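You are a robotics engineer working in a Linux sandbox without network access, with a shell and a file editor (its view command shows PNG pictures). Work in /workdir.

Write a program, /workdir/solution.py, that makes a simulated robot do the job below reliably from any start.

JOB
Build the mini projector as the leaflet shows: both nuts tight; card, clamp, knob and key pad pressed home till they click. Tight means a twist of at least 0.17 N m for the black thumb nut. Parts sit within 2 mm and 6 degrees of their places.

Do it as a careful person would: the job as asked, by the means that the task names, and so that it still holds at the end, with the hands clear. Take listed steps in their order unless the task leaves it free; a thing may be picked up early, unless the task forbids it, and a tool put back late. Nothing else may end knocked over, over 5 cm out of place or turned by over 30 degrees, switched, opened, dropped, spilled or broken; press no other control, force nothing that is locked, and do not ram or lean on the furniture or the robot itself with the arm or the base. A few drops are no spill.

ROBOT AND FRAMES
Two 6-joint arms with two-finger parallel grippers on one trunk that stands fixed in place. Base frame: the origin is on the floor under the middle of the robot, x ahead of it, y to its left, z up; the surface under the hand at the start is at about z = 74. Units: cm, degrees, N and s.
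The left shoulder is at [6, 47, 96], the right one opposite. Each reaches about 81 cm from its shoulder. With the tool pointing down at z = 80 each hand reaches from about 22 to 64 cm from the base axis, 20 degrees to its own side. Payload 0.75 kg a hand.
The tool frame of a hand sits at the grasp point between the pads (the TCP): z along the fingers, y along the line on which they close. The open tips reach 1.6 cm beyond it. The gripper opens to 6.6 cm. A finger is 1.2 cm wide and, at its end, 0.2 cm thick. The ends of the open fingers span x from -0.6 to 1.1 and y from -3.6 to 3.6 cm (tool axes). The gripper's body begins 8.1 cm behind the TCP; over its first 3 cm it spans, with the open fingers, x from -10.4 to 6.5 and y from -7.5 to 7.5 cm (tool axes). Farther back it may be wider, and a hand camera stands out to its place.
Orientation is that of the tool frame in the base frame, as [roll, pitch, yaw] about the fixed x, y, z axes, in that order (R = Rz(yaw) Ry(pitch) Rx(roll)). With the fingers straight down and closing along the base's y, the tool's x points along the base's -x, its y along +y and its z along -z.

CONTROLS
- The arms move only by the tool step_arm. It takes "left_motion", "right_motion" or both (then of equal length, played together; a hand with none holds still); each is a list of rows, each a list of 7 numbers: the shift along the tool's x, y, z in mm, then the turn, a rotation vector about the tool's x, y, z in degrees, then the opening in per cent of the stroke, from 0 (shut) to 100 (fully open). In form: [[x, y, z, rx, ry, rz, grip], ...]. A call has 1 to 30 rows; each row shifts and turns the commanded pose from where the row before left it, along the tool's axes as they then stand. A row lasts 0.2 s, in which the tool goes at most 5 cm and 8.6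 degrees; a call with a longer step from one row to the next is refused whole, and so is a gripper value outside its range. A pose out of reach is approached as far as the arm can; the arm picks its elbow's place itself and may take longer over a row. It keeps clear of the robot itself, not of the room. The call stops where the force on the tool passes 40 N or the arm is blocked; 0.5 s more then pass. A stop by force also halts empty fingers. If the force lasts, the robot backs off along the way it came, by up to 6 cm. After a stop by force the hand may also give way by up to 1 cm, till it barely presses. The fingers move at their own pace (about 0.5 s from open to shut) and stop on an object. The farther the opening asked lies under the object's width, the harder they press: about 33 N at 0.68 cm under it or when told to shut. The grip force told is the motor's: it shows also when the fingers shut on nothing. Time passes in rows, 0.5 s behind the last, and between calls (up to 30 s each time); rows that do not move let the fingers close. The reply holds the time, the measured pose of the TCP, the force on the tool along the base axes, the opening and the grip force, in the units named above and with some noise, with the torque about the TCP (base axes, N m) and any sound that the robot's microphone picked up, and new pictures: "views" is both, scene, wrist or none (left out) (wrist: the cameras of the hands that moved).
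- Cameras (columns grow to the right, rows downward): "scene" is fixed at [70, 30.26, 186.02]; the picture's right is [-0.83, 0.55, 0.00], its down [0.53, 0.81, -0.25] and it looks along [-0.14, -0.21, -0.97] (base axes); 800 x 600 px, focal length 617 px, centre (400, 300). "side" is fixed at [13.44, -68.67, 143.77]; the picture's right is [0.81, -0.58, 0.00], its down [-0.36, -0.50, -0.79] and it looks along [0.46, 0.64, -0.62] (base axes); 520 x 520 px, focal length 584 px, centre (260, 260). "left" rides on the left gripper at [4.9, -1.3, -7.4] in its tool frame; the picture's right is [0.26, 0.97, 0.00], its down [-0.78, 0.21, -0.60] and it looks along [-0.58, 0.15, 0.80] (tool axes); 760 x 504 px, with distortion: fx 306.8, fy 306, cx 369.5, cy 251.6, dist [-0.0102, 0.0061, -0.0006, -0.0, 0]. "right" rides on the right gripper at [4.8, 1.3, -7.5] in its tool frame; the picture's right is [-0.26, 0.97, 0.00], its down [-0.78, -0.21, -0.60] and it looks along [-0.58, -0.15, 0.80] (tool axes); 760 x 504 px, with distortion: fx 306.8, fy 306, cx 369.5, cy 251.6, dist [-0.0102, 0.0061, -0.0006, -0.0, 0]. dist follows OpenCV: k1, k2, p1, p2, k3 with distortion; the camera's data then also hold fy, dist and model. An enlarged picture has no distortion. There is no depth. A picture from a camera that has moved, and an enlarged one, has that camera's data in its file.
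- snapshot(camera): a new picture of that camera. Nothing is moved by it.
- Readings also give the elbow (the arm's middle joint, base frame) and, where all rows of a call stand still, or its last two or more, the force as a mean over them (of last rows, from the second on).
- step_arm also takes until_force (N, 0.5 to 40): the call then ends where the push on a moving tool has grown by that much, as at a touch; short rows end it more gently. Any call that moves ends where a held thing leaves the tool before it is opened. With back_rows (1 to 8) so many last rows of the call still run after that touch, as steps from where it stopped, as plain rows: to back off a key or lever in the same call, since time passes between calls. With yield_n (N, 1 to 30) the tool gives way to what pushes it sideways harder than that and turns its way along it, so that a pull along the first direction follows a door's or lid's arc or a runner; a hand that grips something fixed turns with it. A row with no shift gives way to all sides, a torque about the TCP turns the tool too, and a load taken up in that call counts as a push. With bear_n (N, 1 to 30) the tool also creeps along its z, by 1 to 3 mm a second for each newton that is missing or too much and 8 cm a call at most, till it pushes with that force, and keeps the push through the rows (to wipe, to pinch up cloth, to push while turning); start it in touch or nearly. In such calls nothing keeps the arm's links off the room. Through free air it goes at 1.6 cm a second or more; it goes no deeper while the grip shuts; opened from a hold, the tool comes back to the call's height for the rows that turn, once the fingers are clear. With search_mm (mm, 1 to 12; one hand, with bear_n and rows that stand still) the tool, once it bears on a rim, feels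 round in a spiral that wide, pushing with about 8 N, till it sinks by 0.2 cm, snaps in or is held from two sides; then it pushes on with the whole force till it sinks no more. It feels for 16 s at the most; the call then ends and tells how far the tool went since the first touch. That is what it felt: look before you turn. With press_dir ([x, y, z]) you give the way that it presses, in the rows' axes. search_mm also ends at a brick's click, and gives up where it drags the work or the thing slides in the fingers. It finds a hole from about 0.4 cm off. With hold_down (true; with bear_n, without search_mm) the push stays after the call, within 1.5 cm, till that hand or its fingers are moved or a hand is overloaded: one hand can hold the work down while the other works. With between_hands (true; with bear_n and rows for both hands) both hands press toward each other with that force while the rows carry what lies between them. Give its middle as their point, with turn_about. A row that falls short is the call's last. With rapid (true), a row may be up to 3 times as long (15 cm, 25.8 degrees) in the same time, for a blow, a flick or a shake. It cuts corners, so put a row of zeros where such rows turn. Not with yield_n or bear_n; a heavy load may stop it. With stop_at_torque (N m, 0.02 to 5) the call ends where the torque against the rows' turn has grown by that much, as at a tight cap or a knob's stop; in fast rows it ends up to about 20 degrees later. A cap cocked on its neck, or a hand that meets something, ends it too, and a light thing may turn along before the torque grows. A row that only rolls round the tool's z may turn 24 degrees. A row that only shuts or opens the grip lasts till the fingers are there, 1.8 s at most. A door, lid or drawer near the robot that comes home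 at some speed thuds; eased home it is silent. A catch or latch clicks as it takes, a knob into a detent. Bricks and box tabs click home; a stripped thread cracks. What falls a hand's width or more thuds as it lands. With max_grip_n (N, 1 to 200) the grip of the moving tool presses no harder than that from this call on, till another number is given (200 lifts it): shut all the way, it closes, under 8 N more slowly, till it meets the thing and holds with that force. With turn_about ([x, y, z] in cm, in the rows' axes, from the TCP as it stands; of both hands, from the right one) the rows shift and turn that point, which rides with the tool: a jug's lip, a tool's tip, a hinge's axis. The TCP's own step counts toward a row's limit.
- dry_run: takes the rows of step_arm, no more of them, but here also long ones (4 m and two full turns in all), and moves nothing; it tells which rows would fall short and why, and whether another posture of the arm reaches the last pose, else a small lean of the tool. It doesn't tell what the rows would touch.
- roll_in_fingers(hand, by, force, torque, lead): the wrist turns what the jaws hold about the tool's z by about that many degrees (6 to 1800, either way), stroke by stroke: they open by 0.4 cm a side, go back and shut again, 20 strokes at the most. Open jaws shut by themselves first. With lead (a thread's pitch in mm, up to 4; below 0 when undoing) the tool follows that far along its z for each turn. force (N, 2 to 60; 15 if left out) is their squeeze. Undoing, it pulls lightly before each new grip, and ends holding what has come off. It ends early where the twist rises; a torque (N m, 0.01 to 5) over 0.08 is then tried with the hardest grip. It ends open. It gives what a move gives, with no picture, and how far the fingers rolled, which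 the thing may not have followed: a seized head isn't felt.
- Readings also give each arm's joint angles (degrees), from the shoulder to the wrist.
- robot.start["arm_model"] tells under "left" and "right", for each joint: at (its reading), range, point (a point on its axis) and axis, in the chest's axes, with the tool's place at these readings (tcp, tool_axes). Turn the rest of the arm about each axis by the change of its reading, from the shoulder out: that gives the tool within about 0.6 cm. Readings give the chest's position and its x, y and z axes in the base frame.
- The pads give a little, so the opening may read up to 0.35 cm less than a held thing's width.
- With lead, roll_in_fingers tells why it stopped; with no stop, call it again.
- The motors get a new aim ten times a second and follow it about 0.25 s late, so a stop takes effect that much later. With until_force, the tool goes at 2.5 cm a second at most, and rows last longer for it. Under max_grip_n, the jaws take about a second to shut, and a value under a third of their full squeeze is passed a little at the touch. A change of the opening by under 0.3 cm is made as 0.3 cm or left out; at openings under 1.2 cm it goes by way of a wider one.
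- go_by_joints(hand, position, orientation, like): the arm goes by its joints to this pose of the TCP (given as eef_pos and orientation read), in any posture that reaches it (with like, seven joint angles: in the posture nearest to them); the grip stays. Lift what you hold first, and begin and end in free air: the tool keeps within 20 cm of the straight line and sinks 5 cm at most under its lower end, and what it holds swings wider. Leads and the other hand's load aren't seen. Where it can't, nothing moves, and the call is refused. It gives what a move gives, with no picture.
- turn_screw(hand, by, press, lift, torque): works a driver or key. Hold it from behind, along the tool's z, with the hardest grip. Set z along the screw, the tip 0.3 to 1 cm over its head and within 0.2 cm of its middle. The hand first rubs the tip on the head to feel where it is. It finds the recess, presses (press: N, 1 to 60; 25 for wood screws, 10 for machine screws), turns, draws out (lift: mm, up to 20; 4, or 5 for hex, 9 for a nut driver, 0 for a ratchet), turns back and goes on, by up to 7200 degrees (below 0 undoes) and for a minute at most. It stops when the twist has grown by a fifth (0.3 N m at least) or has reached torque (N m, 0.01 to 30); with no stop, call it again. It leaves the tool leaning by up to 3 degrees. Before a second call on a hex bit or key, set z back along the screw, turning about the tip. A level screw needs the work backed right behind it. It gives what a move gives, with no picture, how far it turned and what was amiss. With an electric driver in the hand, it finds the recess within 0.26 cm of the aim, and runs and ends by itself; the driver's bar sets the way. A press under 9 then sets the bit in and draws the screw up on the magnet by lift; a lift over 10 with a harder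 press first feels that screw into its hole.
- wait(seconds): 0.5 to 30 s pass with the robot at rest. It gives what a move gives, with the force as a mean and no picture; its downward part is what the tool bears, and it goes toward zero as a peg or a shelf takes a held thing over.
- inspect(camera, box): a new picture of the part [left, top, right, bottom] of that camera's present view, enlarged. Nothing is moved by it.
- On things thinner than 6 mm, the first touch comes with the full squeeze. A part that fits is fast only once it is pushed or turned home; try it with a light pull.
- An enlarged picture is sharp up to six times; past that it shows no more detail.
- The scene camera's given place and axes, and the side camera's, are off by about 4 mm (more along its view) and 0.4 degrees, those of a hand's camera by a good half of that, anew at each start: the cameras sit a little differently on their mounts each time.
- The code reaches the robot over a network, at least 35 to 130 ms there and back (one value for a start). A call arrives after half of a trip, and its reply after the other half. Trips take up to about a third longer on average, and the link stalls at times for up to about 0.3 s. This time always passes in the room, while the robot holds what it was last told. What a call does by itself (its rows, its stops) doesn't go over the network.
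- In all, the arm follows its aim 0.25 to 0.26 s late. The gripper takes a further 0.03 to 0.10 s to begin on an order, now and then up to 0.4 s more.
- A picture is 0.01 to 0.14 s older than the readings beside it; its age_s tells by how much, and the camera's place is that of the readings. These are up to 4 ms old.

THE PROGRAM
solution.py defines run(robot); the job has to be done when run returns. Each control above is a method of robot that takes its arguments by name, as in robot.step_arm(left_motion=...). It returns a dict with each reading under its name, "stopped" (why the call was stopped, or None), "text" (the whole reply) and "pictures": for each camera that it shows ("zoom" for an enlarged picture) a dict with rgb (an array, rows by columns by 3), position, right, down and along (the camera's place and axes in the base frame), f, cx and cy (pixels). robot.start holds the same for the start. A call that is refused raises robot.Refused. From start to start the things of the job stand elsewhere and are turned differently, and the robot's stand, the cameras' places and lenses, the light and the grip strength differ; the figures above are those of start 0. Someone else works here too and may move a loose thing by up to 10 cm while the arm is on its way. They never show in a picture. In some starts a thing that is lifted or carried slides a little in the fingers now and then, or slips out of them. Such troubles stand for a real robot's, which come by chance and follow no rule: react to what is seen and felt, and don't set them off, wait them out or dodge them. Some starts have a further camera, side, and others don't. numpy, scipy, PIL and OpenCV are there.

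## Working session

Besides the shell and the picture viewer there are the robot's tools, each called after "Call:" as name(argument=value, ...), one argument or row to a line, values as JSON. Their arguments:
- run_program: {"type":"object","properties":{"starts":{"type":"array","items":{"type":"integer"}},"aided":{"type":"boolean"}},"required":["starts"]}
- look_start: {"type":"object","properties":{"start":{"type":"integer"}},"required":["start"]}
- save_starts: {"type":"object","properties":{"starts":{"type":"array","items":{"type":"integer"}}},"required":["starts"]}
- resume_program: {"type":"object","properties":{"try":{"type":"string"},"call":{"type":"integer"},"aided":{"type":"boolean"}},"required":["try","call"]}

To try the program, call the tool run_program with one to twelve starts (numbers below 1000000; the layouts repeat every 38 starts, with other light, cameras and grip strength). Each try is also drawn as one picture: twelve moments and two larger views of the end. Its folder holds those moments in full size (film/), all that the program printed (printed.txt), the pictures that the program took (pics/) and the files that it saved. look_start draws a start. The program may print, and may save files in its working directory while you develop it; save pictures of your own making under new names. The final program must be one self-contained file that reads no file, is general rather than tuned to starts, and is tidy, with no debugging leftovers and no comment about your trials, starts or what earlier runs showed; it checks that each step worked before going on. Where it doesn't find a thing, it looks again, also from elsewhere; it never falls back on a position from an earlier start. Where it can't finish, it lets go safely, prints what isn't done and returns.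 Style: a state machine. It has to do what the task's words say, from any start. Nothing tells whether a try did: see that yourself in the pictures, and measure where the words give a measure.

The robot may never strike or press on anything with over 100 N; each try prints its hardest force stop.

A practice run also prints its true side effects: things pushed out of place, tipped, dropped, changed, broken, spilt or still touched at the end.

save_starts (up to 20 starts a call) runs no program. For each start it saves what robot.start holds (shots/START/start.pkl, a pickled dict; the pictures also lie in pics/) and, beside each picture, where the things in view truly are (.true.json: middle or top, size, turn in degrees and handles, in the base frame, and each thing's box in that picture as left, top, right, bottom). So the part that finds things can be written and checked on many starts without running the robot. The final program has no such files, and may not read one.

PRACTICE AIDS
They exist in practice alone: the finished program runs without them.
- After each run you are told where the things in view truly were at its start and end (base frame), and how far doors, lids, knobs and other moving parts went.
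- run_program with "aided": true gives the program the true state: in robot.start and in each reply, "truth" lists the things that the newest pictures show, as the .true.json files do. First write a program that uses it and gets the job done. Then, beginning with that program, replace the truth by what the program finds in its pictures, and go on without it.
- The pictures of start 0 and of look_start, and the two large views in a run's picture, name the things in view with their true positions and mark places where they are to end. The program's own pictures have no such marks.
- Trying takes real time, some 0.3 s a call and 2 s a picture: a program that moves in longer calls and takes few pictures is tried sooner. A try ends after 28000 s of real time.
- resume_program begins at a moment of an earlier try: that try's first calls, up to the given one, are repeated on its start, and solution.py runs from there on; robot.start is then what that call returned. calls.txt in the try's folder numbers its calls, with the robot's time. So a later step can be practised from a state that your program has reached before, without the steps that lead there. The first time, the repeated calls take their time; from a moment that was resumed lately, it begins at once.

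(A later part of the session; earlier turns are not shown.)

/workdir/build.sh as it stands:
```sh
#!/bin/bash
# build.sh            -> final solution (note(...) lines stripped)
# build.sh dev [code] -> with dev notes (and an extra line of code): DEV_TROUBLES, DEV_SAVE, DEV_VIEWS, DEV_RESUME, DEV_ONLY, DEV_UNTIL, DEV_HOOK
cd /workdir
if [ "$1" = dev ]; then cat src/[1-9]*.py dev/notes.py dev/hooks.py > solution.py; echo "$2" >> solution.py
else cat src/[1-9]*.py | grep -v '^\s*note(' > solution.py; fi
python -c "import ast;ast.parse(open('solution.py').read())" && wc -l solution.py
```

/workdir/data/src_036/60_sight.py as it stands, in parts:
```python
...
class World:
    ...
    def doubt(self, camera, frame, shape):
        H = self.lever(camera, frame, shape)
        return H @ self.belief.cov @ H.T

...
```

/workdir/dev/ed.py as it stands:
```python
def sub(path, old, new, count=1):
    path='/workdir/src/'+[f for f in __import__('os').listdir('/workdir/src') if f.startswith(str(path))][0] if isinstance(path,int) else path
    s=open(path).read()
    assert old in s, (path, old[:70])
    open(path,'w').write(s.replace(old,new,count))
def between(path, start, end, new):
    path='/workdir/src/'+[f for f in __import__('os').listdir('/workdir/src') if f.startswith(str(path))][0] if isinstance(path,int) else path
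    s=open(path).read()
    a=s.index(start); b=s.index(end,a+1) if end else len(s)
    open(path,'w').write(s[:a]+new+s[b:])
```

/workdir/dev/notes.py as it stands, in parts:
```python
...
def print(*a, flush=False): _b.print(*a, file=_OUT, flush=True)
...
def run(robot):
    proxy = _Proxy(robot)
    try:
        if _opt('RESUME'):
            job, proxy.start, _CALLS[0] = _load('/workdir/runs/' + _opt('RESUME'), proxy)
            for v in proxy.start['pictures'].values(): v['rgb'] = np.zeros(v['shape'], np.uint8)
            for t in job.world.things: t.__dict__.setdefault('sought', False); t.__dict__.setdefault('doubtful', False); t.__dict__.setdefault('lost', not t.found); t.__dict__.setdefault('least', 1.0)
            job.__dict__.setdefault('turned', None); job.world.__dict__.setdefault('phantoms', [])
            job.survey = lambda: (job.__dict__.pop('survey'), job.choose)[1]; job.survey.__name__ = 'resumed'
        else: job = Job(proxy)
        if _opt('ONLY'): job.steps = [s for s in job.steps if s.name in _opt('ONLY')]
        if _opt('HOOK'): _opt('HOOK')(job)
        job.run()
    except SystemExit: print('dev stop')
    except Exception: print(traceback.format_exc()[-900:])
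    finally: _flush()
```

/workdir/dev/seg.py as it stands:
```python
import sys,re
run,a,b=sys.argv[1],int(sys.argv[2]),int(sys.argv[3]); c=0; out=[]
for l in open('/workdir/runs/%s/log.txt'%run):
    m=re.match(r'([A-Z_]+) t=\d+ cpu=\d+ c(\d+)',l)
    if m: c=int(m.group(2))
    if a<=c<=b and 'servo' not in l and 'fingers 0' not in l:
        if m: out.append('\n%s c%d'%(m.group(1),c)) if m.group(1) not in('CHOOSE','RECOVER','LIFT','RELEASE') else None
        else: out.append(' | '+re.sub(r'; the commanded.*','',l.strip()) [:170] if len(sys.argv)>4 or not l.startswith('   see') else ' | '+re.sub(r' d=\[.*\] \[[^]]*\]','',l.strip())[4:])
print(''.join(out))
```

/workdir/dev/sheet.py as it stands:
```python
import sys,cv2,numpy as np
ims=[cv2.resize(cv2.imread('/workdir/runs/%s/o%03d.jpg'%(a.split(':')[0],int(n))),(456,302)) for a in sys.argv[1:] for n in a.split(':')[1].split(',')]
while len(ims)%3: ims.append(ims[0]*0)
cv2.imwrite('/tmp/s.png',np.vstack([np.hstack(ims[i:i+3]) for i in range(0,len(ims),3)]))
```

Call:
run_program(
  starts=[0,2,4,7,8,11,14,18,23,25,31,37],
  aided=true,
)

```text
start 0: the program ran to its end; ended at 49 s after 29 calls; force stops 0; side effects: none; picture: runs/036_start0/film.png
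truly, at the start (base frame, cm): projector chassis middle [43.1, 10.3, 77.5], turned -88.0 degrees; finned lamp block middle [39.1, 45.8, 76.2], turned 37.0 degrees; reflector funnel middle [41.0, 38.9, 76.2], turned 87.0 degrees; grooved lens plate middle [53.0, 46.0, 76.8], turned -90.0 degrees; orange heat filter middle [53.0, 38.0, 76.8], turned -90.0 degrees; blue picture panel middle [53.0, 50.0, 76.8], turned -90.0 degrees; grooved lens plate middle [53.0, 34.0, 76.8], turned -90.0 degrees; green framed mirror middle [53.0, 42.0, 76.8], turned -90.0 degrees; cooling fan middle [68.6, 35.2, 76.0], turned -115.0 degrees; green main board middle [56.5, 22.0, 75.0], turned -63.0 degrees; speaker middle [61.6, 50.3, 75.1], turned 159.0 degrees; projector lens middle [31.6, -11.0, 75.8], turned -60.0 degrees; white projector cover middle [65.0, -24.5, 77.4], turned 35.0 degrees; red driver card middle [28.4, 28.3, 75.8], turned -84.0 degrees; yellow lens clamp middle [38.2, -22.7, 74.6], turned 59.0 degrees; black thumb nut middle [27.4, -19.7, 74.6], turned 54.0 degrees
truly, at the end (base frame, cm): projector chassis middle [43.1, 10.3, 77.5], turned -88.0 degrees; finned lamp block middle [39.1, 45.8, 76.2], turned 37.0 degrees; reflector funnel middle [41.0, 38.9, 76.2], turned 87.0 degrees; grooved lens plate middle [53.0, 46.0, 76.8], turned -90.0 degrees; orange heat filter middle [53.0, 38.0, 76.8], turned -90.0 degrees; blue picture panel middle [53.0, 50.0, 76.8], turned -90.0 degrees; grooved lens plate middle [53.0, 34.0, 76.8], turned -90.0 degrees; green framed mirror middle [53.0, 42.0, 76.8], turned -90.0 degrees; cooling fan middle [68.6, 35.2, 76.0], turned -115.0 degrees; green main board middle [56.5, 22.0, 75.0], turned -63.0 degrees; speaker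 middle [61.6, 50.3, 75.1], turned 159.0 degrees; projector lens middle [31.6, -11.0, 75.8], turned -60.0 degrees; white projector cover middle [65.0, -24.5, 77.4], turned 35.0 degrees; red driver card middle [28.4, 28.3, 75.8], turned -84.0 degrees; yellow lens clamp middle [38.2, -22.7, 74.6], turned 59.0 degrees; black thumb nut middle [27.4, -19.7, 74.6], turned 54.0 degrees

start 2: the program ran to its end; ended at 48 s after 29 calls; force stops 0; side effects: none; picture: runs/036_start2/film.png
truly, at the start (base frame, cm): projector chassis middle [44.9, 6.0, 77.5], turned -93.0 degrees; finned lamp block middle [69.1, 46.1, 76.2], turned 95.0 degrees; reflector funnel middle [30.2, 8.5, 76.2], turned -177.0 degrees; grooved lens plate middle [50.6, 41.3, 76.8], turned -95.0 degrees; orange heat filter middle [49.9, 33.3, 76.8], turned -95.0 degrees; blue picture panel middle [50.9, 45.3, 76.8], turned -95.0 degrees; grooved lens plate middle [49.5, 29.3, 76.8], turned -95.0 degrees; green framed mirror middle [50.2, 37.3, 76.8], turned -95.0 degrees; cooling fan middle [32.6, 2.5, 76.0], turned -59.0 degrees; green main board middle [32.8, 46.9, 75.0], turned -56.0 degrees; speaker middle [38.4, 31.7, 75.1], turned 70.0 degrees; projector lens middle [61.5, 13.3, 75.8], turned 78.0 degrees; white projector cover middle [56.8, -33.1, 77.4], turned -20.0 degrees; red driver card middle [35.1, 24.4, 75.8], turned -87.0 degrees; yellow lens clamp middle [56.6, -3.7, 74.6], turned -93.0 degrees; black thumb nut middle [32.6, -3.2, 74.6], turned -151.0 degrees
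truly, at the end (base frame, cm): projector chassis middle [44.9, 6.0, 77.5], turned -93.0 degrees; finned lamp block middle [69.1, 46.1, 76.2], turned 95.0 degrees; reflector funnel middle [30.2, 8.5, 76.2], turned -177.0 degrees; grooved lens plate middle [50.6, 41.3, 76.8], turned -95.0 degrees; orange heat filter middle [49.9, 33.3, 76.8], turned -95.0 degrees; blue picture panel middle [50.9, 45.3, 76.8], turned -95.0 degrees; grooved lens plate middle [49.5, 29.3, 76.8], turned -95.0 degrees; green framed mirror middle [50.2, 37.3, 76.8], turned -95.0 degrees; cooling fan middle [32.6, 2.5, 76.0], turned -59.0 degrees; green main board middle [32.8, 46.9, 75.0], turned -56.0 degrees; speaker middle [38.4, 31.7, 75.1], turned 70.0 degrees; projector lens middle [61.5, 13.3, 75.8], turned 78.0 degrees; white projector cover middle [56.8, -33.1, 77.4], turned -20.0 degrees; red driver card middle [35.1, 24.4, 75.8], turned -87.0 degrees; yellow lens clamp middle [56.6, -3.7, 74.6], turned -93.0 degrees; black thumb nut middle [32.6, -3.2, 74.6], turned -151.0 degrees

start 4: the program ran to its end; ended at 27 s after 25 calls; force stops 0; side effects: none; picture: runs/036_start4/film.png
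truly, at the start (base frame, cm): projector chassis middle [48.7, 4.2, 77.5], turned -162.0 degrees; finned lamp block middle [47.2, 17.6, 76.2], turned -145.0 degrees; reflector funnel middle [37.8, 34.7, 76.2], turned -50.0 degrees; grooved lens plate middle [46.2, 40.3, 76.8], turned -88.0 degrees; orange heat filter middle [46.5, 32.3, 76.8], turned -88.0 degrees; blue picture panel middle [46.1, 44.3, 76.8], turned -88.0 degrees; grooved lens plate middle [46.6, 28.3, 76.8], turned -88.0 degrees; green framed mirror middle [46.4, 36.3, 76.8], turned -88.0 degrees; cooling fan middle [31.6, 43.6, 76.0], turned 172.0 degrees; green main board middle [62.6, 26.6, 75.0], turned -178.0 degrees; speaker middle [40.6, 17.1, 75.1], turned -171.0 degrees; projector lens middle [30.6, -14.3, 75.9], turned -143.0 degrees; white projector cover middle [51.5, -29.4, 77.4], turned 167.0 degrees; red driver card middle [32.1, 26.9, 75.8], turned -69.0 degrees; yellow lens clamp middle [49.4, -11.4, 74.6], turned 72.0 degrees; black thumb nut middle [60.1, -16.3, 74.6], turned -21.0 degrees
truly, at the end (base frame, cm): projector chassis middle [48.7, 4.2, 77.5], turned -162.0 degrees; finned lamp block middle [47.2, 17.6, 76.2], turned -145.0 degrees; reflector funnel middle [37.8, 34.7, 76.2], turned -50.0 degrees; grooved lens plate middle [46.2, 40.3, 76.8], turned -88.0 degrees; orange heat filter middle [46.5, 32.3, 76.8], turned -88.0 degrees; blue picture panel middle [46.1, 44.3, 76.8], turned -88.0 degrees; grooved lens plate middle [46.6, 28.3, 76.8], turned -88.0 degrees; green framed mirror middle [46.4, 36.3, 76.8], turned -88.0 degrees; cooling fan middle [31.6, 43.6, 76.0], turned 172.0 degrees; green main board middle [62.6, 26.6, 75.0], turned -178.0 degrees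; speaker middle [40.6, 17.1, 75.1], turned -171.0 degrees; projector lens middle [30.6, -14.3, 75.9], turned -143.0 degrees; white projector cover middle [51.5, -29.4, 77.4], turned 167.0 degrees; red driver card middle [32.1, 26.9, 75.8], turned -69.0 degrees; yellow lens clamp middle [49.4, -11.4, 74.6], turned 72.0 degrees; black thumb nut middle [60.1, -16.3, 74.6], turned -21.0 degrees

start 7: the program ran to its end; ended at 44 s after 28 calls; force stops 0; side effects: none; picture: runs/036_start7/film.png
truly, at the start (base frame, cm): projector chassis middle [53.7, 12.5, 77.5], turned -1.0 degrees; finned lamp block middle [35.7, 15.5, 76.2], turned 61.0 degrees; reflector funnel middle [39.2, 40.7, 76.2], turned -81.0 degrees; grooved lens plate middle [61.5, 39.4, 76.8], turned -106.0 degrees; orange heat filter middle [59.3, 31.8, 76.8], turned -106.0 degrees; blue picture panel middle [62.7, 43.3, 76.8], turned -106.0 degrees; grooved lens plate middle [58.1, 27.9, 76.8], turned -106.0 degrees; green framed mirror middle [60.4, 35.6, 76.8], turned -106.0 degrees; cooling fan middle [46.6, 57.1, 76.0], turned -99.0 degrees; green main board middle [69.6, 11.9, 75.0], turned 61.0 degrees; speaker middle [39.9, 51.6, 75.1], turned -67.0 degrees; projector lens middle [48.2, -21.5, 75.8], turned -141.0 degrees; white projector cover middle [65.1, -32.2, 77.4], turned 163.0 degrees; red driver card middle [46.1, 28.9, 75.8], turned -89.0 degrees; yellow lens clamp middle [61.9, -1.2, 74.6], turned -121.0 degrees; black thumb nut middle [55.7, 2.1, 74.6], turned 111.0 degrees
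truly, at the end (base frame, cm): projector chassis middle [53.7, 12.5, 77.5], turned -1.0 degrees; finned lamp block middle [35.7, 15.5, 76.2], turned 61.0 degrees; reflector funnel middle [39.2, 40.7, 76.2], turned -81.0 degrees; grooved lens plate middle [61.5, 39.4, 76.8], turned -106.0 degrees; orange heat filter middle [59.3, 31.8, 76.8], turned -106.0 degrees; blue picture panel middle [62.7, 43.3, 76.8], turned -106.0 degrees; grooved lens plate middle [58.1, 27.9, 76.8], turned -106.0 degrees; green framed mirror middle [60.4, 35.6, 76.8], turned -106.0 degrees; cooling fan middle [46.6, 57.1, 76.0], turned -99.0 degrees; green main board middle [69.6, 11.9, 75.0], turned 61.0 degrees; speaker middle [39.9, 51.6, 75.1], turned -67.0 degrees; projector lens middle [48.2, -21.5, 75.8], turned -141.0 degrees; white projector cover middle [65.1, -32.2, 77.4], turned 163.0 degrees; red driver card middle [46.1, 28.9, 75.8], turned -89.0 degrees; yellow lens clamp middle [61.9, -1.2, 74.6], turned -121.0 degrees; black thumb nut middle [55.7, 2.1, 74.6], turned 111.0 degrees

start 8: the program ran to its end; ended at 51 s after 29 calls; force stops 0; side effects: none; picture: runs/036_start8/film.png
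truly, at the start (base frame, cm): projector chassis middle [47.0, 2.7, 77.5], turned -54.0 degrees; finned lamp block middle [30.9, 50.7, 76.2], turned -28.0 degrees; reflector funnel middle [57.6, 48.9, 76.2], turned 82.0 degrees; grooved lens plate middle [48.6, 34.3, 76.8], turned -66.0 degrees; orange heat filter middle [51.7, 27.0, 76.8], turned -66.0 degrees; blue picture panel middle [47.0, 38.0, 76.8], turned -66.0 degrees; grooved lens plate middle [53.3, 23.3, 76.8], turned -66.0 degrees; green framed mirror middle [50.2, 30.7, 76.8], turned -66.0 degrees; cooling fan middle [35.4, 39.8, 76.0], turned -106.0 degrees; green main board middle [26.1, 5.0, 75.0], turned -17.0 degrees; speaker middle [36.5, 46.2, 75.1], turned 108.0 degrees; projector lens middle [59.3, -14.7, 75.8], turned -175.0 degrees; white projector cover middle [52.6, -27.8, 77.4], turned 167.0 degrees; red driver card middle [24.8, 13.9, 75.8], turned -111.0 degrees; yellow lens clamp middle [36.4, -29.4, 74.6], turned -21.0 degrees; black thumb nut middle [30.2, -39.6, 74.6], turned -70.0 degrees
truly, at the end (base frame, cm): projector chassis middle [47.0, 2.7, 77.5], turned -54.0 degrees; finned lamp block middle [30.9, 50.7, 76.2], turned -28.0 degrees; reflector funnel middle [57.6, 48.9, 76.2], turned 82.0 degrees; grooved lens plate middle [48.6, 34.3, 76.8], turned -66.0 degrees; orange heat filter middle [51.7, 27.0, 76.8], turned -66.0 degrees; blue picture panel middle [47.0, 38.0, 76.8], turned -66.0 degrees; grooved lens plate middle [53.3, 23.3, 76.8], turned -66.0 degrees; green framed mirror middle [50.2, 30.7, 76.8], turned -66.0 degrees; cooling fan middle [35.4, 39.8, 76.0], turned -106.0 degrees; green main board middle [26.1, 5.0, 75.0], turned -17.0 degrees; speaker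 middle [36.5, 46.2, 75.1], turned 108.0 degrees; projector lens middle [59.3, -14.7, 75.8], turned -175.0 degrees; white projector cover middle [52.6, -27.8, 77.4], turned 167.0 degrees; red driver card middle [24.8, 13.9, 75.8], turned -111.0 degrees; yellow lens clamp middle [36.4, -29.4, 74.6], turned -21.0 degrees; black thumb nut middle [30.2, -39.6, 74.6], turned -70.0 degrees

start 11: the program ran to its end; ended at 48 s after 30 calls; force stops 0; side effects: none; picture: runs/036_start11/film.png
truly, at the start (base frame, cm): projector chassis middle [49.8, 12.9, 77.5], turned 1.0 degrees; finned lamp block middle [33.8, 39.2, 76.2], turned -95.0 degrees; reflector funnel middle [28.4, 45.4, 76.2], turned -39.0 degrees; grooved lens plate middle [47.3, 51.0, 76.8], turned -79.0 degrees; orange heat filter middle [48.8, 43.1, 76.8], turned -79.0 degrees; blue picture panel middle [46.5, 54.9, 76.8], turned -79.0 degrees; grooved lens plate middle [49.5, 39.2, 76.8], turned -79.0 degrees; green framed mirror middle [48.0, 47.1, 76.8], turned -79.0 degrees; cooling fan middle [64.2, 28.6, 76.0], turned 11.0 degrees; green main board middle [34.5, 10.0, 75.0], turned -110.0 degrees; speaker middle [37.2, 23.1, 75.1], turned 132.0 degrees; projector lens middle [30.0, 0.3, 75.8], turned -131.0 degrees; white projector cover middle [62.4, -23.9, 77.4], turned -77.0 degrees; red driver card middle [29.6, 29.0, 75.8], turned -67.0 degrees; yellow lens clamp middle [37.0, -16.3, 74.6], turned -107.0 degrees; black thumb nut middle [55.7, -2.6, 74.6], turned -109.0 degrees
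truly, at the end (base frame, cm): projector chassis middle [49.8, 12.9, 77.5], turned 1.0 degrees; finned lamp block middle [33.8, 39.2, 76.2], turned -95.0 degrees; reflector funnel middle [28.4, 45.4, 76.2], turned -39.0 degrees; grooved lens plate middle [47.3, 51.0, 76.8], turned -79.0 degrees; orange heat filter middle [48.8, 43.1, 76.8], turned -79.0 degrees; blue picture panel middle [46.5, 54.9, 76.8], turned -79.0 degrees; grooved lens plate middle [49.5, 39.2, 76.8], turned -79.0 degrees; green framed mirror middle [48.0, 47.1, 76.8], turned -79.0 degrees; cooling fan middle [64.2, 28.6, 76.0], turned 11.0 degrees; green main board middle [34.5, 10.0, 75.0], turned -110.0 degrees; speaker middle [37.2, 23.1, 75.1], turned 132.0 degrees; projector lens middle [30.0, 0.3, 75.8], turned -131.0 degrees; white projector cover middle [62.4, -23.9, 77.4], turned -77.0 degrees; red driver card middle [29.6, 29.0, 75.8], turned -67.0 degrees; yellow lens clamp middle [37.0, -16.3, 74.6], turned -107.0 degrees; black thumb nut middle [55.7, -2.6, 74.6], turned -109.0 degrees

start 14: the program ran to its end; ended at 48 s after 29 calls; force stops 0; side effects: none; picture: runs/036_start14/film.png
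truly, at the start (base frame, cm): projector chassis middle [42.5, 1.0, 77.5], turned 96.0 degrees; finned lamp block middle [44.7, 29.9, 76.2], turned -33.0 degrees; reflector funnel middle [42.9, 42.5, 76.2], turned 62.0 degrees; grooved lens plate middle [53.7, 31.4, 76.8], turned -92.0 degrees; orange heat filter middle [53.3, 23.4, 76.8], turned -92.0 degrees; blue picture panel middle [53.8, 35.4, 76.8], turned -92.0 degrees; grooved lens plate middle [53.1, 19.4, 76.8], turned -92.0 degrees; green framed mirror middle [53.5, 27.4, 76.8], turned -92.0 degrees; cooling fan middle [58.2, 1.1, 76.0], turned 168.0 degrees; green main board middle [42.0, 22.7, 75.0], turned 39.0 degrees; speaker middle [24.9, 29.6, 75.1], turned 144.0 degrees; projector lens middle [55.1, -6.6, 75.8], turned -56.0 degrees; white projector cover middle [51.7, -37.0, 77.4], turned 51.0 degrees; red driver card middle [25.7, 20.4, 75.8], turned -76.0 degrees; yellow lens clamp middle [25.7, 6.8, 74.6], turned -23.0 degrees; black thumb nut middle [48.3, -18.6, 74.6], turned 76.0 degrees
truly, at the end (base frame, cm): projector chassis middle [42.5, 1.0, 77.5], turned 96.0 degrees; finned lamp block middle [44.7, 29.9, 76.2], turned -33.0 degrees; reflector funnel middle [42.9, 42.5, 76.2], turned 62.0 degrees; grooved lens plate middle [53.7, 31.4, 76.8], turned -92.0 degrees; orange heat filter middle [53.3, 23.4, 76.8], turned -92.0 degrees; blue picture panel middle [53.8, 35.4, 76.8], turned -92.0 degrees; grooved lens plate middle [53.1, 19.4, 76.8], turned -92.0 degrees; green framed mirror middle [53.5, 27.4, 76.8], turned -92.0 degrees; cooling fan middle [58.2, 1.1, 76.0], turned 168.0 degrees; green main board middle [42.0, 22.7, 75.0], turned 39.0 degrees; speaker middle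 [24.9, 29.6, 75.1], turned 144.0 degrees; projector lens middle [55.1, -6.6, 75.8], turned -56.0 degrees; white projector cover middle [51.7, -37.0, 77.4], turned 51.0 degrees; red driver card middle [25.7, 20.4, 75.8], turned -76.0 degrees; yellow lens clamp middle [25.7, 6.8, 74.6], turned -23.0 degrees; black thumb nut middle [48.3, -18.6, 74.6], turned 76.0 degrees

start 18: the program ran to its end; ended at 52 s after 32 calls; force stops 0; side effects: none; picture: runs/036_start18/film.png
truly, at the start (base frame, cm): projector chassis middle [51.2, 4.7, 77.5], turned -98.0 degrees; finned lamp block middle [69.4, 20.0, 76.2], turned 1.0 degrees; reflector funnel middle [48.9, 37.7, 76.2], turned -173.0 degrees; grooved lens plate middle [56.6, 38.0, 76.8], turned -90.0 degrees; orange heat filter middle [56.7, 30.0, 76.8], turned -90.0 degrees; blue picture panel middle [56.6, 42.0, 76.8], turned -90.0 degrees; grooved lens plate middle [56.7, 26.0, 76.8], turned -90.0 degrees; green framed mirror middle [56.6, 34.0, 76.8], turned -90.0 degrees; cooling fan middle [34.6, 14.1, 76.0], turned 69.0 degrees; green main board middle [37.7, 20.1, 75.0], turned -10.0 degrees; speaker middle [71.0, 37.6, 75.1], turned -57.0 degrees; projector lens middle [66.4, 8.5, 75.8], turned 135.0 degrees; white projector cover middle [69.5, -30.4, 77.4], turned 52.0 degrees; red driver card middle [46.2, 25.7, 75.8], turned -79.0 degrees; yellow lens clamp middle [37.4, 0.7, 74.6], turned 55.0 degrees; black thumb nut middle [54.0, -39.7, 74.6], turned -103.0 degrees
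truly, at the end (base frame, cm): projector chassis middle [51.2, 4.7, 77.5], turned -98.0 degrees; finned lamp block middle [69.4, 20.0, 76.2], turned 1.0 degrees; reflector funnel middle [48.9, 37.7, 76.2], turned -173.0 degrees; grooved lens plate middle [56.6, 38.0, 76.8], turned -90.0 degrees; orange heat filter middle [56.7, 30.0, 76.8], turned -90.0 degrees; blue picture panel middle [56.6, 42.0, 76.8], turned -90.0 degrees; grooved lens plate middle [56.7, 26.0, 76.8], turned -90.0 degrees; green framed mirror middle [56.6, 34.0, 76.8], turned -90.0 degrees; cooling fan middle [34.6, 14.1, 76.0], turned 69.0 degrees; green main board middle [37.7, 20.1, 75.0], turned -10.0 degrees; speaker middle [71.0, 37.6, 75.1], turned -57.0 degrees; projector lens middle [66.4, 8.5, 75.8], turned 135.0 degrees; white projector cover middle [69.5, -30.4, 77.4], turned 52.0 degrees; red driver card middle [46.2, 25.7, 75.8], turned -79.0 degrees; yellow lens clamp middle [37.4, 0.7, 74.6], turned 55.0 degrees; black thumb nut middle [54.0, -39.7, 74.6], turned -103.0 degrees

start 23: the program ran to its end; ended at 53 s after 30 calls; force stops 0; side effects: none; picture: runs/036_start23/film.png
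truly, at the start (base frame, cm): projector chassis middle [27.5, 6.3, 77.5], turned -63.0 degrees; finned lamp block middle [50.7, 21.9, 76.2], turned -33.0 degrees; reflector funnel middle [31.6, 51.8, 76.2], turned 28.0 degrees; grooved lens plate middle [39.5, 39.1, 76.8], turned -88.0 degrees; orange heat filter middle [39.8, 31.1, 76.8], turned -88.0 degrees; blue picture panel middle [39.4, 43.1, 76.8], turned -88.0 degrees; grooved lens plate middle [39.9, 27.1, 76.8], turned -88.0 degrees; green framed mirror middle [39.7, 35.1, 76.8], turned -88.0 degrees; cooling fan middle [56.0, 33.6, 76.0], turned 141.0 degrees; green main board middle [44.3, 5.0, 75.0], turned -97.0 degrees; speaker middle [47.0, 48.1, 75.1], turned 4.0 degrees; projector lens middle [23.0, -25.8, 75.8], turned -167.0 degrees; white projector cover middle [44.5, -27.7, 77.4], turned 176.0 degrees; red driver card middle [22.9, 31.4, 75.8], turned -113.0 degrees; yellow lens clamp middle [20.3, -12.7, 74.6], turned -29.0 degrees; black thumb nut middle [30.8, -23.0, 74.6], turned -40.0 degrees
truly, at the end (base frame, cm): projector chassis middle [27.5, 6.3, 77.5], turned -63.0 degrees; finned lamp block middle [50.7, 21.9, 76.2], turned -33.0 degrees; reflector funnel middle [31.6, 51.8, 76.2], turned 28.0 degrees; grooved lens plate middle [39.5, 39.1, 76.8], turned -88.0 degrees; orange heat filter middle [39.8, 31.1, 76.8], turned -88.0 degrees; blue picture panel middle [39.4, 43.1, 76.8], turned -88.0 degrees; grooved lens plate middle [39.9, 27.1, 76.8], turned -88.0 degrees; green framed mirror middle [39.7, 35.1, 76.8], turned -88.0 degrees; cooling fan middle [56.0, 33.6, 76.0], turned 141.0 degrees; green main board middle [44.3, 5.0, 75.0], turned -97.0 degrees; speaker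 middle [47.0, 48.1, 75.1], turned 4.0 degrees; projector lens middle [23.0, -25.8, 75.8], turned -167.0 degrees; white projector cover middle [44.5, -27.7, 77.4], turned 176.0 degrees; red driver card middle [22.9, 31.4, 75.8], turned -113.0 degrees; yellow lens clamp middle [20.3, -12.7, 74.6], turned -29.0 degrees; black thumb nut middle [30.8, -23.0, 74.6], turned -40.0 degrees

start 25: the program ran to its end; ended at 44 s after 29 calls; force stops 0; side effects: none; picture: runs/036_start25/film.png
truly, at the start (base frame, cm): projector chassis middle [40.0, 10.2, 77.5], turned -72.0 degrees; finned lamp block middle [36.5, 40.4, 76.2], turned -51.0 degrees; reflector funnel middle [48.1, 62.6, 76.2], turned 147.0 degrees; grooved lens plate middle [53.9, 45.7, 76.8], turned -70.0 degrees; orange heat filter middle [56.6, 38.1, 76.8], turned -70.0 degrees; blue picture panel middle [52.5, 49.4, 76.8], turned -70.0 degrees; grooved lens plate middle [58.0, 34.4, 76.8], turned -70.0 degrees; green framed mirror middle [55.3, 41.9, 76.8], turned -70.0 degrees; cooling fan middle [56.4, 22.4, 76.0], turned -102.0 degrees; green main board middle [68.6, 39.9, 75.0], turned 29.0 degrees; speaker middle [54.3, 15.5, 75.1], turned -61.0 degrees; projector lens middle [66.2, 4.1, 75.8], turned -117.0 degrees; white projector cover middle [69.2, -22.8, 77.4], turned 104.0 degrees; red driver card middle [34.0, 25.6, 75.8], turned -111.0 degrees; yellow lens clamp middle [54.0, 8.4, 74.6], turned 46.0 degrees; black thumb nut middle [63.5, 13.1, 74.6], turned -109.0 degrees
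truly, at the end (base frame, cm): projector chassis middle [40.0, 10.2, 77.5], turned -72.0 degrees; finned lamp block middle [36.5, 40.4, 76.2], turned -51.0 degrees; reflector funnel middle [48.1, 62.6, 76.2], turned 147.0 degrees; grooved lens plate middle [53.9, 45.7, 76.8], turned -70.0 degrees; orange heat filter middle [56.6, 38.1, 76.8], turned -70.0 degrees; blue picture panel middle [52.5, 49.4, 76.8], turned -70.0 degrees; grooved lens plate middle [58.0, 34.4, 76.8], turned -70.0 degrees; green framed mirror middle [55.3, 41.9, 76.8], turned -70.0 degrees; cooling fan middle [56.4, 22.4, 76.0], turned -102.0 degrees; green main board middle [68.6, 39.9, 75.0], turned 29.0 degrees; speaker middle [54.3, 15.5, 75.1], turned -61.0 degrees; projector lens middle [66.2, 4.1, 75.8], turned -117.0 degrees; white projector cover middle [69.2, -22.8, 77.4], turned 104.0 degrees; red driver card middle [34.0, 25.6, 75.8], turned -111.0 degrees; yellow lens clamp middle [54.0, 8.4, 74.6], turned 46.0 degrees; black thumb nut middle [63.5, 13.1, 74.6], turned -109.0 degrees

start 31: the program ran to its end; ended at 51 s after 31 calls; force stops 0; side effects: none; picture: runs/036_start31/film.png
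truly, at the start (base frame, cm): projector chassis middle [36.0, 14.3, 77.5], turned 175.0 degrees; finned lamp block middle [30.5, 44.3, 76.2], turned 50.0 degrees; reflector funnel middle [63.8, 41.7, 76.2], turned -163.0 degrees; grooved lens plate middle [47.5, 44.3, 76.8], turned -88.0 degrees; orange heat filter middle [47.8, 36.3, 76.8], turned -88.0 degrees; blue picture panel middle [47.4, 48.3, 76.8], turned -88.0 degrees; grooved lens plate middle [48.0, 32.3, 76.8], turned -88.0 degrees; green framed mirror middle [47.7, 40.3, 76.8], turned -88.0 degrees; cooling fan middle [23.9, 35.2, 76.0], turned -119.0 degrees; green main board middle [59.6, 52.0, 75.0], turned -6.0 degrees; speaker middle [51.5, 19.8, 75.1], turned 14.0 degrees; projector lens middle [53.7, -2.5, 75.8], turned 165.0 degrees; white projector cover middle [62.0, -22.2, 77.4], turned -105.0 degrees; red driver card middle [26.7, 28.0, 75.8], turned -94.0 degrees; yellow lens clamp middle [36.0, -34.5, 74.6], turned -76.0 degrees; black thumb nut middle [42.9, -20.8, 74.6], turned 42.0 degrees
truly, at the end (base frame, cm): projector chassis middle [36.0, 14.3, 77.5], turned 175.0 degrees; finned lamp block middle [30.5, 44.3, 76.2], turned 50.0 degrees; reflector funnel middle [63.8, 41.7, 76.2], turned -163.0 degrees; grooved lens plate middle [47.5, 44.3, 76.8], turned -88.0 degrees; orange heat filter middle [47.8, 36.3, 76.8], turned -88.0 degrees; blue picture panel middle [47.4, 48.3, 76.8], turned -88.0 degrees; grooved lens plate middle [48.0, 32.3, 76.8], turned -88.0 degrees; green framed mirror middle [47.7, 40.3, 76.8], turned -88.0 degrees; cooling fan middle [23.9, 35.2, 76.0], turned -119.0 degrees; green main board middle [59.6, 52.0, 75.0], turned -6.0 degrees; speaker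 middle [51.5, 19.8, 75.1], turned 14.0 degrees; projector lens middle [53.7, -2.5, 75.8], turned 165.0 degrees; white projector cover middle [62.0, -22.2, 77.4], turned -105.0 degrees; red driver card middle [26.7, 28.0, 75.8], turned -94.0 degrees; yellow lens clamp middle [36.0, -34.5, 74.6], turned -76.0 degrees; black thumb nut middle [42.9, -20.8, 74.6], turned 42.0 degrees

start 37: the program ran to its end; ended at 53 s after 31 calls; force stops 0; side effects: none; picture: runs/036_start37/film.png
truly, at the start (base frame, cm): projector chassis middle [28.7, 11.0, 77.5], turned 84.0 degrees; finned lamp block middle [26.4, 52.1, 76.2], turned -115.0 degrees; reflector funnel middle [48.8, 1.9, 76.2], turned 176.0 degrees; grooved lens plate middle [43.2, 42.1, 76.8], turned -75.0 degrees; orange heat filter middle [45.3, 34.4, 76.8], turned -75.0 degrees; blue picture panel middle [42.2, 46.0, 76.8], turned -75.0 degrees; grooved lens plate middle [46.3, 30.5, 76.8], turned -75.0 degrees; green framed mirror middle [44.2, 38.3, 76.8], turned -75.0 degrees; cooling fan middle [41.8, 19.7, 76.0], turned 16.0 degrees; green main board middle [49.1, 13.8, 75.0], turned -134.0 degrees; speaker middle [24.5, 38.2, 75.1], turned 33.0 degrees; projector lens middle [25.5, -9.7, 75.8], turned 130.0 degrees; white projector cover middle [49.8, -17.9, 77.4], turned -107.0 degrees; red driver card middle [24.3, 27.5, 75.8], turned -75.0 degrees; yellow lens clamp middle [25.3, -22.4, 74.6], turned -28.0 degrees; black thumb nut middle [42.7, 8.0, 74.6], turned 84.0 degrees
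truly, at the end (base frame, cm): projector chassis middle [28.7, 11.0, 77.5], turned 84.0 degrees; finned lamp block middle [26.4, 52.1, 76.2], turned -115.0 degrees; reflector funnel middle [48.8, 1.9, 76.2], turned 176.0 degrees; grooved lens plate middle [43.2, 42.1, 76.8], turned -75.0 degrees; orange heat filter middle [45.3, 34.4, 76.8], turned -75.0 degrees; blue picture panel middle [42.2, 46.0, 76.8], turned -75.0 degrees; grooved lens plate middle [46.3, 30.5, 76.8], turned -75.0 degrees; green framed mirror middle [44.2, 38.3, 76.8], turned -75.0 degrees; cooling fan middle [41.8, 19.7, 76.0], turned 16.0 degrees; green main board middle [49.1, 13.8, 75.0], turned -134.0 degrees; speaker middle [24.5, 38.2, 75.1], turned 33.0 degrees; projector lens middle [25.5, -9.7, 75.8], turned 130.0 degrees; white projector cover middle [49.8, -17.9, 77.4], turned -107.0 degrees; red driver card middle [24.3, 27.5, 75.8], turned -75.0 degrees; yellow lens clamp middle [25.3, -22.4, 74.6], turned -28.0 degrees; black thumb nut middle [42.7, 8.0, 74.6], turned 84.0 degrees
```

```bash
cd /workdir; tail -14 runs/036_start0/log.txt | cut -c1-200
```

```text
CHOOSE t=42 cpu=19 c27
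EXAMINE t=42 cpu=19 c27
_keep(n, t, v, R[0][1] if R else Fit(t.pose))
                                                                                ~~~~~^^^^^^^^^^^^^^^^^^^^^^^^^^^^^^^^^^^^^^^^
  File "solution.py", line 2856, in _keep
    parent=type(t.parent).__name__, doubt=w.doubt(v.camera, t, t.shape), fit=F.pose, merit=F.merit, truth=_TRUTH[0], others=[(_ref(s), T) for s, T in w.occluders(v, t)], riders=[(x.name, inv(t.pose) @
                                          ~~~~~~~^^^^^^^^^^^^^^^^^^^^^^
  File "solution.py", line 1540, in doubt
    H = self.lever(camera, frame, shape)
  File "solution.py", line 1537, in lever
    return adjoint(shift(*-apply(frame.pose, shape.centre))) @ (frame.sway() - camera.sway())
                                                                               ^^^^^^^^^^^
AttributeError: 'types.SimpleNamespace' object has no attribute 'sway'
```

```bash
cd /workdir/dev; python - <<'E'
from ed import *
sub('notes.py',"doubt=w.doubt(v.camera, t, t.shape),","doubt=w.doubt(v.camera, t, t.shape) if hasattr(v.camera, 'sway') else None,")
sub('notes.py',"except Exception: print(traceback.format_exc()[-900:])","except Exception: print(traceback.format_exc()[-900:]); _b.print('CRASH')")
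E
cd ..; ./build.sh dev "DEV_HOOK=drop_hook(SMALL+('cover',),6,1); DEV_TROUBLES=999; DEV_CALLS=260; MOST_TROUBLES=999; DEV_SAVE=1; DEV_VIEWS=1"
```

```text
2958 solution.py
```

Call:
run_program(
  starts=[14],
  aided=true,
)

```text
start 14: the program ran to its end; ended at 602 s after 261 calls; force stops 0; side effects: none; picture: runs/037_start14/film.png
truly, at the start (base frame, cm): projector chassis middle [42.5, 1.0, 77.5], turned 96.0 degrees; finned lamp block middle [44.7, 29.9, 76.2], turned -33.0 degrees; reflector funnel middle [42.9, 42.5, 76.2], turned 62.0 degrees; grooved lens plate middle [53.7, 31.4, 76.8], turned -92.0 degrees; orange heat filter middle [53.3, 23.4, 76.8], turned -92.0 degrees; blue picture panel middle [53.8, 35.4, 76.8], turned -92.0 degrees; grooved lens plate middle [53.1, 19.4, 76.8], turned -92.0 degrees; green framed mirror middle [53.5, 27.4, 76.8], turned -92.0 degrees; cooling fan middle [58.2, 1.1, 76.0], turned 168.0 degrees; green main board middle [42.0, 22.7, 75.0], turned 39.0 degrees; speaker middle [24.9, 29.6, 75.1], turned 144.0 degrees; projector lens middle [55.1, -6.6, 75.8], turned -56.0 degrees; white projector cover middle [51.7, -37.0, 77.4], turned 51.0 degrees; red driver card middle [25.7, 20.4, 75.8], turned -76.0 degrees; yellow lens clamp middle [25.7, 6.8, 74.6], turned -23.0 degrees; black thumb nut middle [48.3, -18.6, 74.6], turned 76.0 degrees
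truly, at the end (base frame, cm): projector chassis middle [36.3, -2.0, 77.5], turned -74.0 degrees; finned lamp block middle [44.7, 29.9, 76.2], turned -33.0 degrees; reflector funnel middle [42.9, 42.5, 76.2], turned 62.0 degrees; grooved lens plate middle [53.7, 31.4, 76.8], turned -92.0 degrees; orange heat filter middle [53.3, 23.4, 76.8], turned -92.0 degrees; blue picture panel middle [53.8, 35.4, 76.8], turned -92.0 degrees; grooved lens plate middle [53.1, 19.4, 76.8], turned -92.0 degrees; green framed mirror middle [53.5, 27.4, 76.8], turned -92.0 degrees; cooling fan middle [58.2, 1.1, 76.0], turned 168.0 degrees; green main board middle [32.1, -0.2, 76.3], turned -74.0 degrees; speaker middle [33.3, -4.3, 75.9], turned -74.0 degrees; projector lens middle [55.1, -6.6, 75.8], turned -56.0 degrees; white projector cover middle [51.7, -37.0, 77.4], turned 51.0 degrees; red driver card middle [35.6, -3.5, 75.9], turned 8.0 degrees; yellow lens clamp middle [35.6, 32.4, 74.6], turned 150.0 degrees; black thumb nut middle [48.3, -18.6, 74.6], turned 76.0 degrees
```

```bash
cd /workdir/dev; python seg.py 037_start14 0 300 | cut -c1-220 | head -90
```

```text
SURVEY c0 | enter leaflet 0.39 [62.5 5.1] 2 | enter cover 0.63 [51.6 -36.9] 51 | enter chassis 0.61 [42.6 0.9] 96 | enter rack 0.61 [53.6 25.2] -92 | enter stand 0.65 [25.5 20.3] 104 | enter knob 0.58 [21.1 -44.6] 0 | en
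EXAMINE c20
CALIBRATE c20 | #1 chassis 0.60 err [-5 13 5] | #2 rack 0.60 | #3 chassis 0.59 err [-1 -3 1] | #4 rack 0.47 | #5 chassis 0.66 err [-2 -4 -0] | #6 rack 0.51
EXAMINE c27 | RIVALS #7 lens r0:0.42 r0:0.15 [54.6 -7.1 75.6] | tilt 7 true 0 [55.1, -6.6, 75.8] | RIVALS #8 lens r0:0.43 r0:0.16 [54.6 -7.1 75.6] | tilt 7 true 0 [55.1, -6.6, 75.8] | bench 16.9 -> 4.4 | plan clamp left 
CALIBRATE c33 | #9 chassis 0.59 err [-10 4 -2] | #10 chassis 0.61 err [-6 -4 1] | #11 rack 0.57 | #12 chassis 0.64 err [-5 -3 0] | #13 rack 0.52 | plan clamp left w0.6 lean12->(34,27)12
APPROACH c40 | #14 clamp 0.58 err [-3 -1 -1] | audit funnel 88 of 460 | #15 funnel 0.62 err [-1 1 -8] | audit lamp 27 of 283 | #16 lamp 0.58 err [-7 -3 5]
GRASP c46 | #17 clamp 0.59 err [-2 -1 -0] | grip 0.48 of 0.60 f=32.6
CARRY c52 | #18 clamp 0.48 err [1 -1 -2] | plan clamp left w0.6 lean12->(35,30)10
CARRY c57 | #19 clamp 0.53 err [4 -3 -2]
SET_DOWN c60 | plan chassis right w0.8 lean12->(36,-2)12
APPROACH c66 | TRUTH c69 yellow lens clamp [25.7 6.8 74.6] -> [35.6 32.4 74.6] tilt 90 yaw 150.0 | #20 chassis 0.66 err [-4 -4 -0]
GRASP c70 | #21 chassis 0.67 err [-4 -4 0] | grip 0.79 of 0.81 f=31.6 | #22 chassis 0.70 err [-4 -4 -0]
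CARRY c78 | #23 chassis 0.68 err [-5 -3 0]
SET_DOWN c82 | plan board left w2.0 lean0->(32,-0)0
APPROACH c89 | TRUTH c91 projector chassis [42.5 1.0 77.5] -> [36.3 -2.1 77.5] tilt 0 yaw -75.0 | #24 board 0.60 err [0 -4 -1]
GRASP c92 | #25 board 0.56 err [-0 -4 -1] | grip 1.90 of 2.00 f=25.6
CARRY c98 | DROPPED board row 16 at [33 1 84] | carry: the held thing left the tool (test)
SURVEY c101 | TRUTH c105 green main board [42.0 22.7 75.0] -> [35.0 3.7 77.0] tilt 8 yaw -54.0 | #26 chassis 0.65 err [-7 -2 2] | RIVALS #27 board r0:0.55 r0:0.48 r2:0.30 r2:0.30 [34.5 3.5 76.9] | tilt 9 true 8 [35.0, 3.
EXAMINE c109 | #28 chassis 0.63 err [-4 -2 1] | RIVALS #29 board r0:0.51 r0:0.32 r5:0.28 [34.7 3.5 77.1] | tilt 8 true 8 [35.0, 3.7, 77.0] | #30 chassis 0.73 err [-5 -2 0] | RIVALS #31 board r0:0.51 r3:0.27 r0:0.25 r0:0.
APPROACH c114 | #32 chassis 0.72 err [-4 -2 1] | #33 board 0.59 err [-3 -2 -0]
GRASP c117 | #34 chassis 0.69 err [-4 -2 0] | #35 board 0.57 err [-3 -2 -0] | grip 1.90 of 2.00 f=25.8
CARRY c123 | #36 board 0.47 err [-4 -1 -1] | #37 chassis 0.64 err [-5 -3 1]
INSERT c125 | #38 board 0.46 err [-4 -2 -1] | #39 chassis 0.62 err [-4 -3 0] | DOWN h 0.28 of 0.80 xy[-0.2 -0.1] F[0 -0 1] | #40 board 0.50 err [-3 -2 -1]
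VERIFY c135 | TRUTH c136 green main board [35.0 3.7 77.0] -> [32.1 -0.2 76.3] tilt 0 yaw -74.0 | #41 chassis 0.66 err [-5 -3 0] | VERIFY #42 board snug 0.60 loose 0.60 [0.1 0.2 -0.1] [0.2 0.2 -0.0] | SEATED board [0.1 -0
APPROACH c136 | #43 speaker 0.58 err [1 -1 -1]
GRASP c139 | #44 speaker 0.74 err [1 -1 -1] | grip 2.88 of 3.00 f=31.3
CARRY c148 | DROPPED speaker row 4 at [28 24 83] | carry: the held thing left the tool (test)
SURVEY c151 | TRUTH c154 speaker [24.9 29.6 75.1] -> [28.1 27.2 75.1] tilt 0 yaw 173.0 | enter speaker 0.41 [28.1 27.3] 172
EXAMINE c157 | #45 stand 0.55 | RIVALS #46 speaker r0:0.46 r2:0.34 r3:0.24 r1:0.21 [28.1 27.1 75.1] | tilt 1 true 0 [28.1, 27.2, 75.1] | RIVALS #47 speaker r0:0.46 r2:0.33 r1:0.29 r3:0.20 [28.1 27.1 75.0] | tilt 2 true 0
APPROACH c162 | #48 speaker 0.52 err [-0 -1 -1]
GRASP c166 | #49 speaker 0.55 err [-0 -1 -1] | grip 2.89 of 3.00 f=26.1
CARRY c172 | #50 speaker 0.72 err [-5 -2 -1] | #51 chassis 0.69 err [-4 -3 0]
INSERT c174 | #52 speaker 0.69 err [-4 -3 0] | #53 chassis 0.66 err [-4 -3 0] | DOWN h 0.27 of 0.70 xy[-0.4 0.5] F[-1 2 -0] | #54 speaker 0.51 err [-5 -2 0]
VERIFY c184 | TRUTH c185 speaker [28.1 27.2 75.1] -> [33.3 -4.3 75.9] tilt 0 yaw -74.0 | #55 chassis 0.69 err [-5 -3 0] | VERIFY #56 speaker snug 0.50 loose 0.54 [-0.5 -0.4 1.3] [-1.8 3.4 -1.4] | SEATED speaker [0.8 -0.2
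APPROACH c185 | #57 stand 0.60 | #58 card 0.35 err [-2 -1 -1]
GRASP c188 | #59 stand 0.56 | #60 card 0.38 err [-1 -1 -1] | grip 2.10 of 2.20 f=25.6
CARRY c194 | DROPPED card row 5 at [32 1 85] | carry: the held thing left the tool (test)
SURVEY c197 | TRUTH c201 red driver card [25.7 20.4 75.8] -> [35.6 -3.5 75.9] tilt 90 yaw 8.0 | #61 chassis 0.67 err [-5 -2 -0] | RIVALS #62 card r3:0.52 r3:0.52 r0:0.45 r2:0.42 [35.1 -3.7 76.8] | tilt 159 true 90 [35.6,
EXAMINE c207 | #63 chassis 0.71 err [-4 -3 0] | RIVALS #64 card r3:0.54 r0:0.52 r3:0.44 r3:0.44 [34.6 -3.6 78.5] | tilt 166 true 90 [35.6, -3.5, 75.9] | #65 chassis 0.71 err [-4 -3 1] | RIVALS #66 card r2:0.37 r0:0.37 r3
EXAMINE c218 | #71 chassis 0.70 err [-4 -2 1] | RIVALS #72 card r3:0.50 r3:0.48 r0:0.47 r0:0.44 [34.7 -3.6 78.5] | tilt 163 true 90 [35.6, -3.5, 75.9] | #73 chassis 0.71 err [-4 -3 1] | RIVALS #74 card r2:0.46 r0:0.37 r3
EXAMINE c227 | #77 chassis 0.72 err [-4 -3 0] | RIVALS #78 card r3:0.49 r3:0.44 r0:0.44 r3:0.44 [35.3 -3.8 76.7] | tilt 159 true 90 [35.6, -3.5, 75.9] | #79 chassis 0.68 err [-4 -3 0] | RIVALS #80 card r0:0.39 r0:0.38 r2
APPROACH c240 | #87 chassis 0.68 err [-4 -3 0] | #88 card 0.20 err [-4 1 7] | #89 card 0.40 err [-3 4 18] | plan card right w2.2 lean7->(33,0)12
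APPROACH c246 | #90 chassis 0.70 err [-4 -3 0] | #91 card 0.09 err [-3 1 15] | #92 card 0.28 err [-9 0 19] | plan card right w2.2 lean10->(33,0)0
APPROACH c250 | #93 chassis 0.70 err [-4 -3 1] | #94 card 0.22 err [-13 -3 21] | #95 card 0.28 err [-13 -3 20]
GRASP c253 | #96 chassis 0.66 err [-4 -3 0] | #97 card 0.31 err [-11 -2 14] | grip 1.30 of 2.20 f=0.0 | grasp: the fingers did not close on the card | dev stop
```

```bash
cd /workdir/dev; python sheet.py 037_start14:62,64,66,68,70,74,76,80,82,84,86,97 >/dev/null; grep -E "RIVALS #(6|7|8)" ../runs/037_start14/log.txt | cut -c1-110
```

```text
   RIVALS #7 lens r0:0.42 r0:0.15 [54.6 -7.1 75.6] | tilt 7 true 0 [55.1, -6.6, 75.8]
   RIVALS #8 lens r0:0.43 r0:0.16 [54.6 -7.1 75.6] | tilt 7 true 0 [55.1, -6.6, 75.8]
   RIVALS #62 card r3:0.52 r3:0.52 r0:0.45 r2:0.42 [35.1 -3.7 76.8] | tilt 159 true 90 [35.6, -3.5, 75.9]
   RIVALS #64 card r3:0.54 r0:0.52 r3:0.44 r3:0.44 [34.6 -3.6 78.5] | tilt 166 true 90 [35.6, -3.5, 75.9]
   RIVALS #66 card r2:0.37 r0:0.37 r3:0.37 r2:0.31 [35.2 -3.7 76.0] | tilt 90 true 90 [35.6, -3.5, 75.9]
   RIVALS #68 card r2:0.33 r2:0.31 r3:0.30 r2:0.28 [35.3 -3.7 75.9] | tilt 91 true 90 [35.6, -3.5, 75.9]
   RIVALS #70 card r2:0.44 r2:0.31 r0:0.22 r3:0.13 [35.1 -3.7 75.8] | tilt 90 true 90 [35.6, -3.5, 75.9]
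   RIVALS #72 card r3:0.50 r3:0.48 r0:0.47 r0:0.44 [34.7 -3.6 78.5] | tilt 163 true 90 [35.6, -3.5, 75.9]
   RIVALS #74 card r2:0.46 r0:0.37 r3:0.34 r0:0.31 [35.3 -3.7 76.2] | tilt 92 true 90 [35.6, -3.5, 75.9]
   RIVALS #76 card r2:0.44 r0:0.28 r3:0.25 r0:0.23 [35.4 -3.6 75.8] | tilt 89 true 90 [35.6, -3.5, 75.9]
   RIVALS #78 card r3:0.49 r3:0.44 r0:0.44 r3:0.44 [35.3 -3.8 76.7] | tilt 159 true 90 [35.6, -3.5, 75.9]
   RIVALS #80 card r0:0.39 r0:0.38 r2:0.36 r3:0.35 [35.2 -3.7 76.7] | tilt 7 true 90 [35.6, -3.5, 75.9]
   RIVALS #82 card r0:0.35 r2:0.33 r3:0.25 r3:0.23 [35.0 -3.8 76.2] | tilt 4 true 90 [35.6, -3.5, 75.9]
   RIVALS #84 card r0:0.34 r2:0.30 r3:0.26 r0:0.21 [35.2 -3.9 75.7] | tilt 1 true 90 [35.6, -3.5, 75.9]
   RIVALS #86 card r0:0.40 r2:0.37 r3:0.31 r0:0.30 [35.2 -3.8 75.8] | tilt 1 true 90 [35.6, -3.5, 75.9]
```

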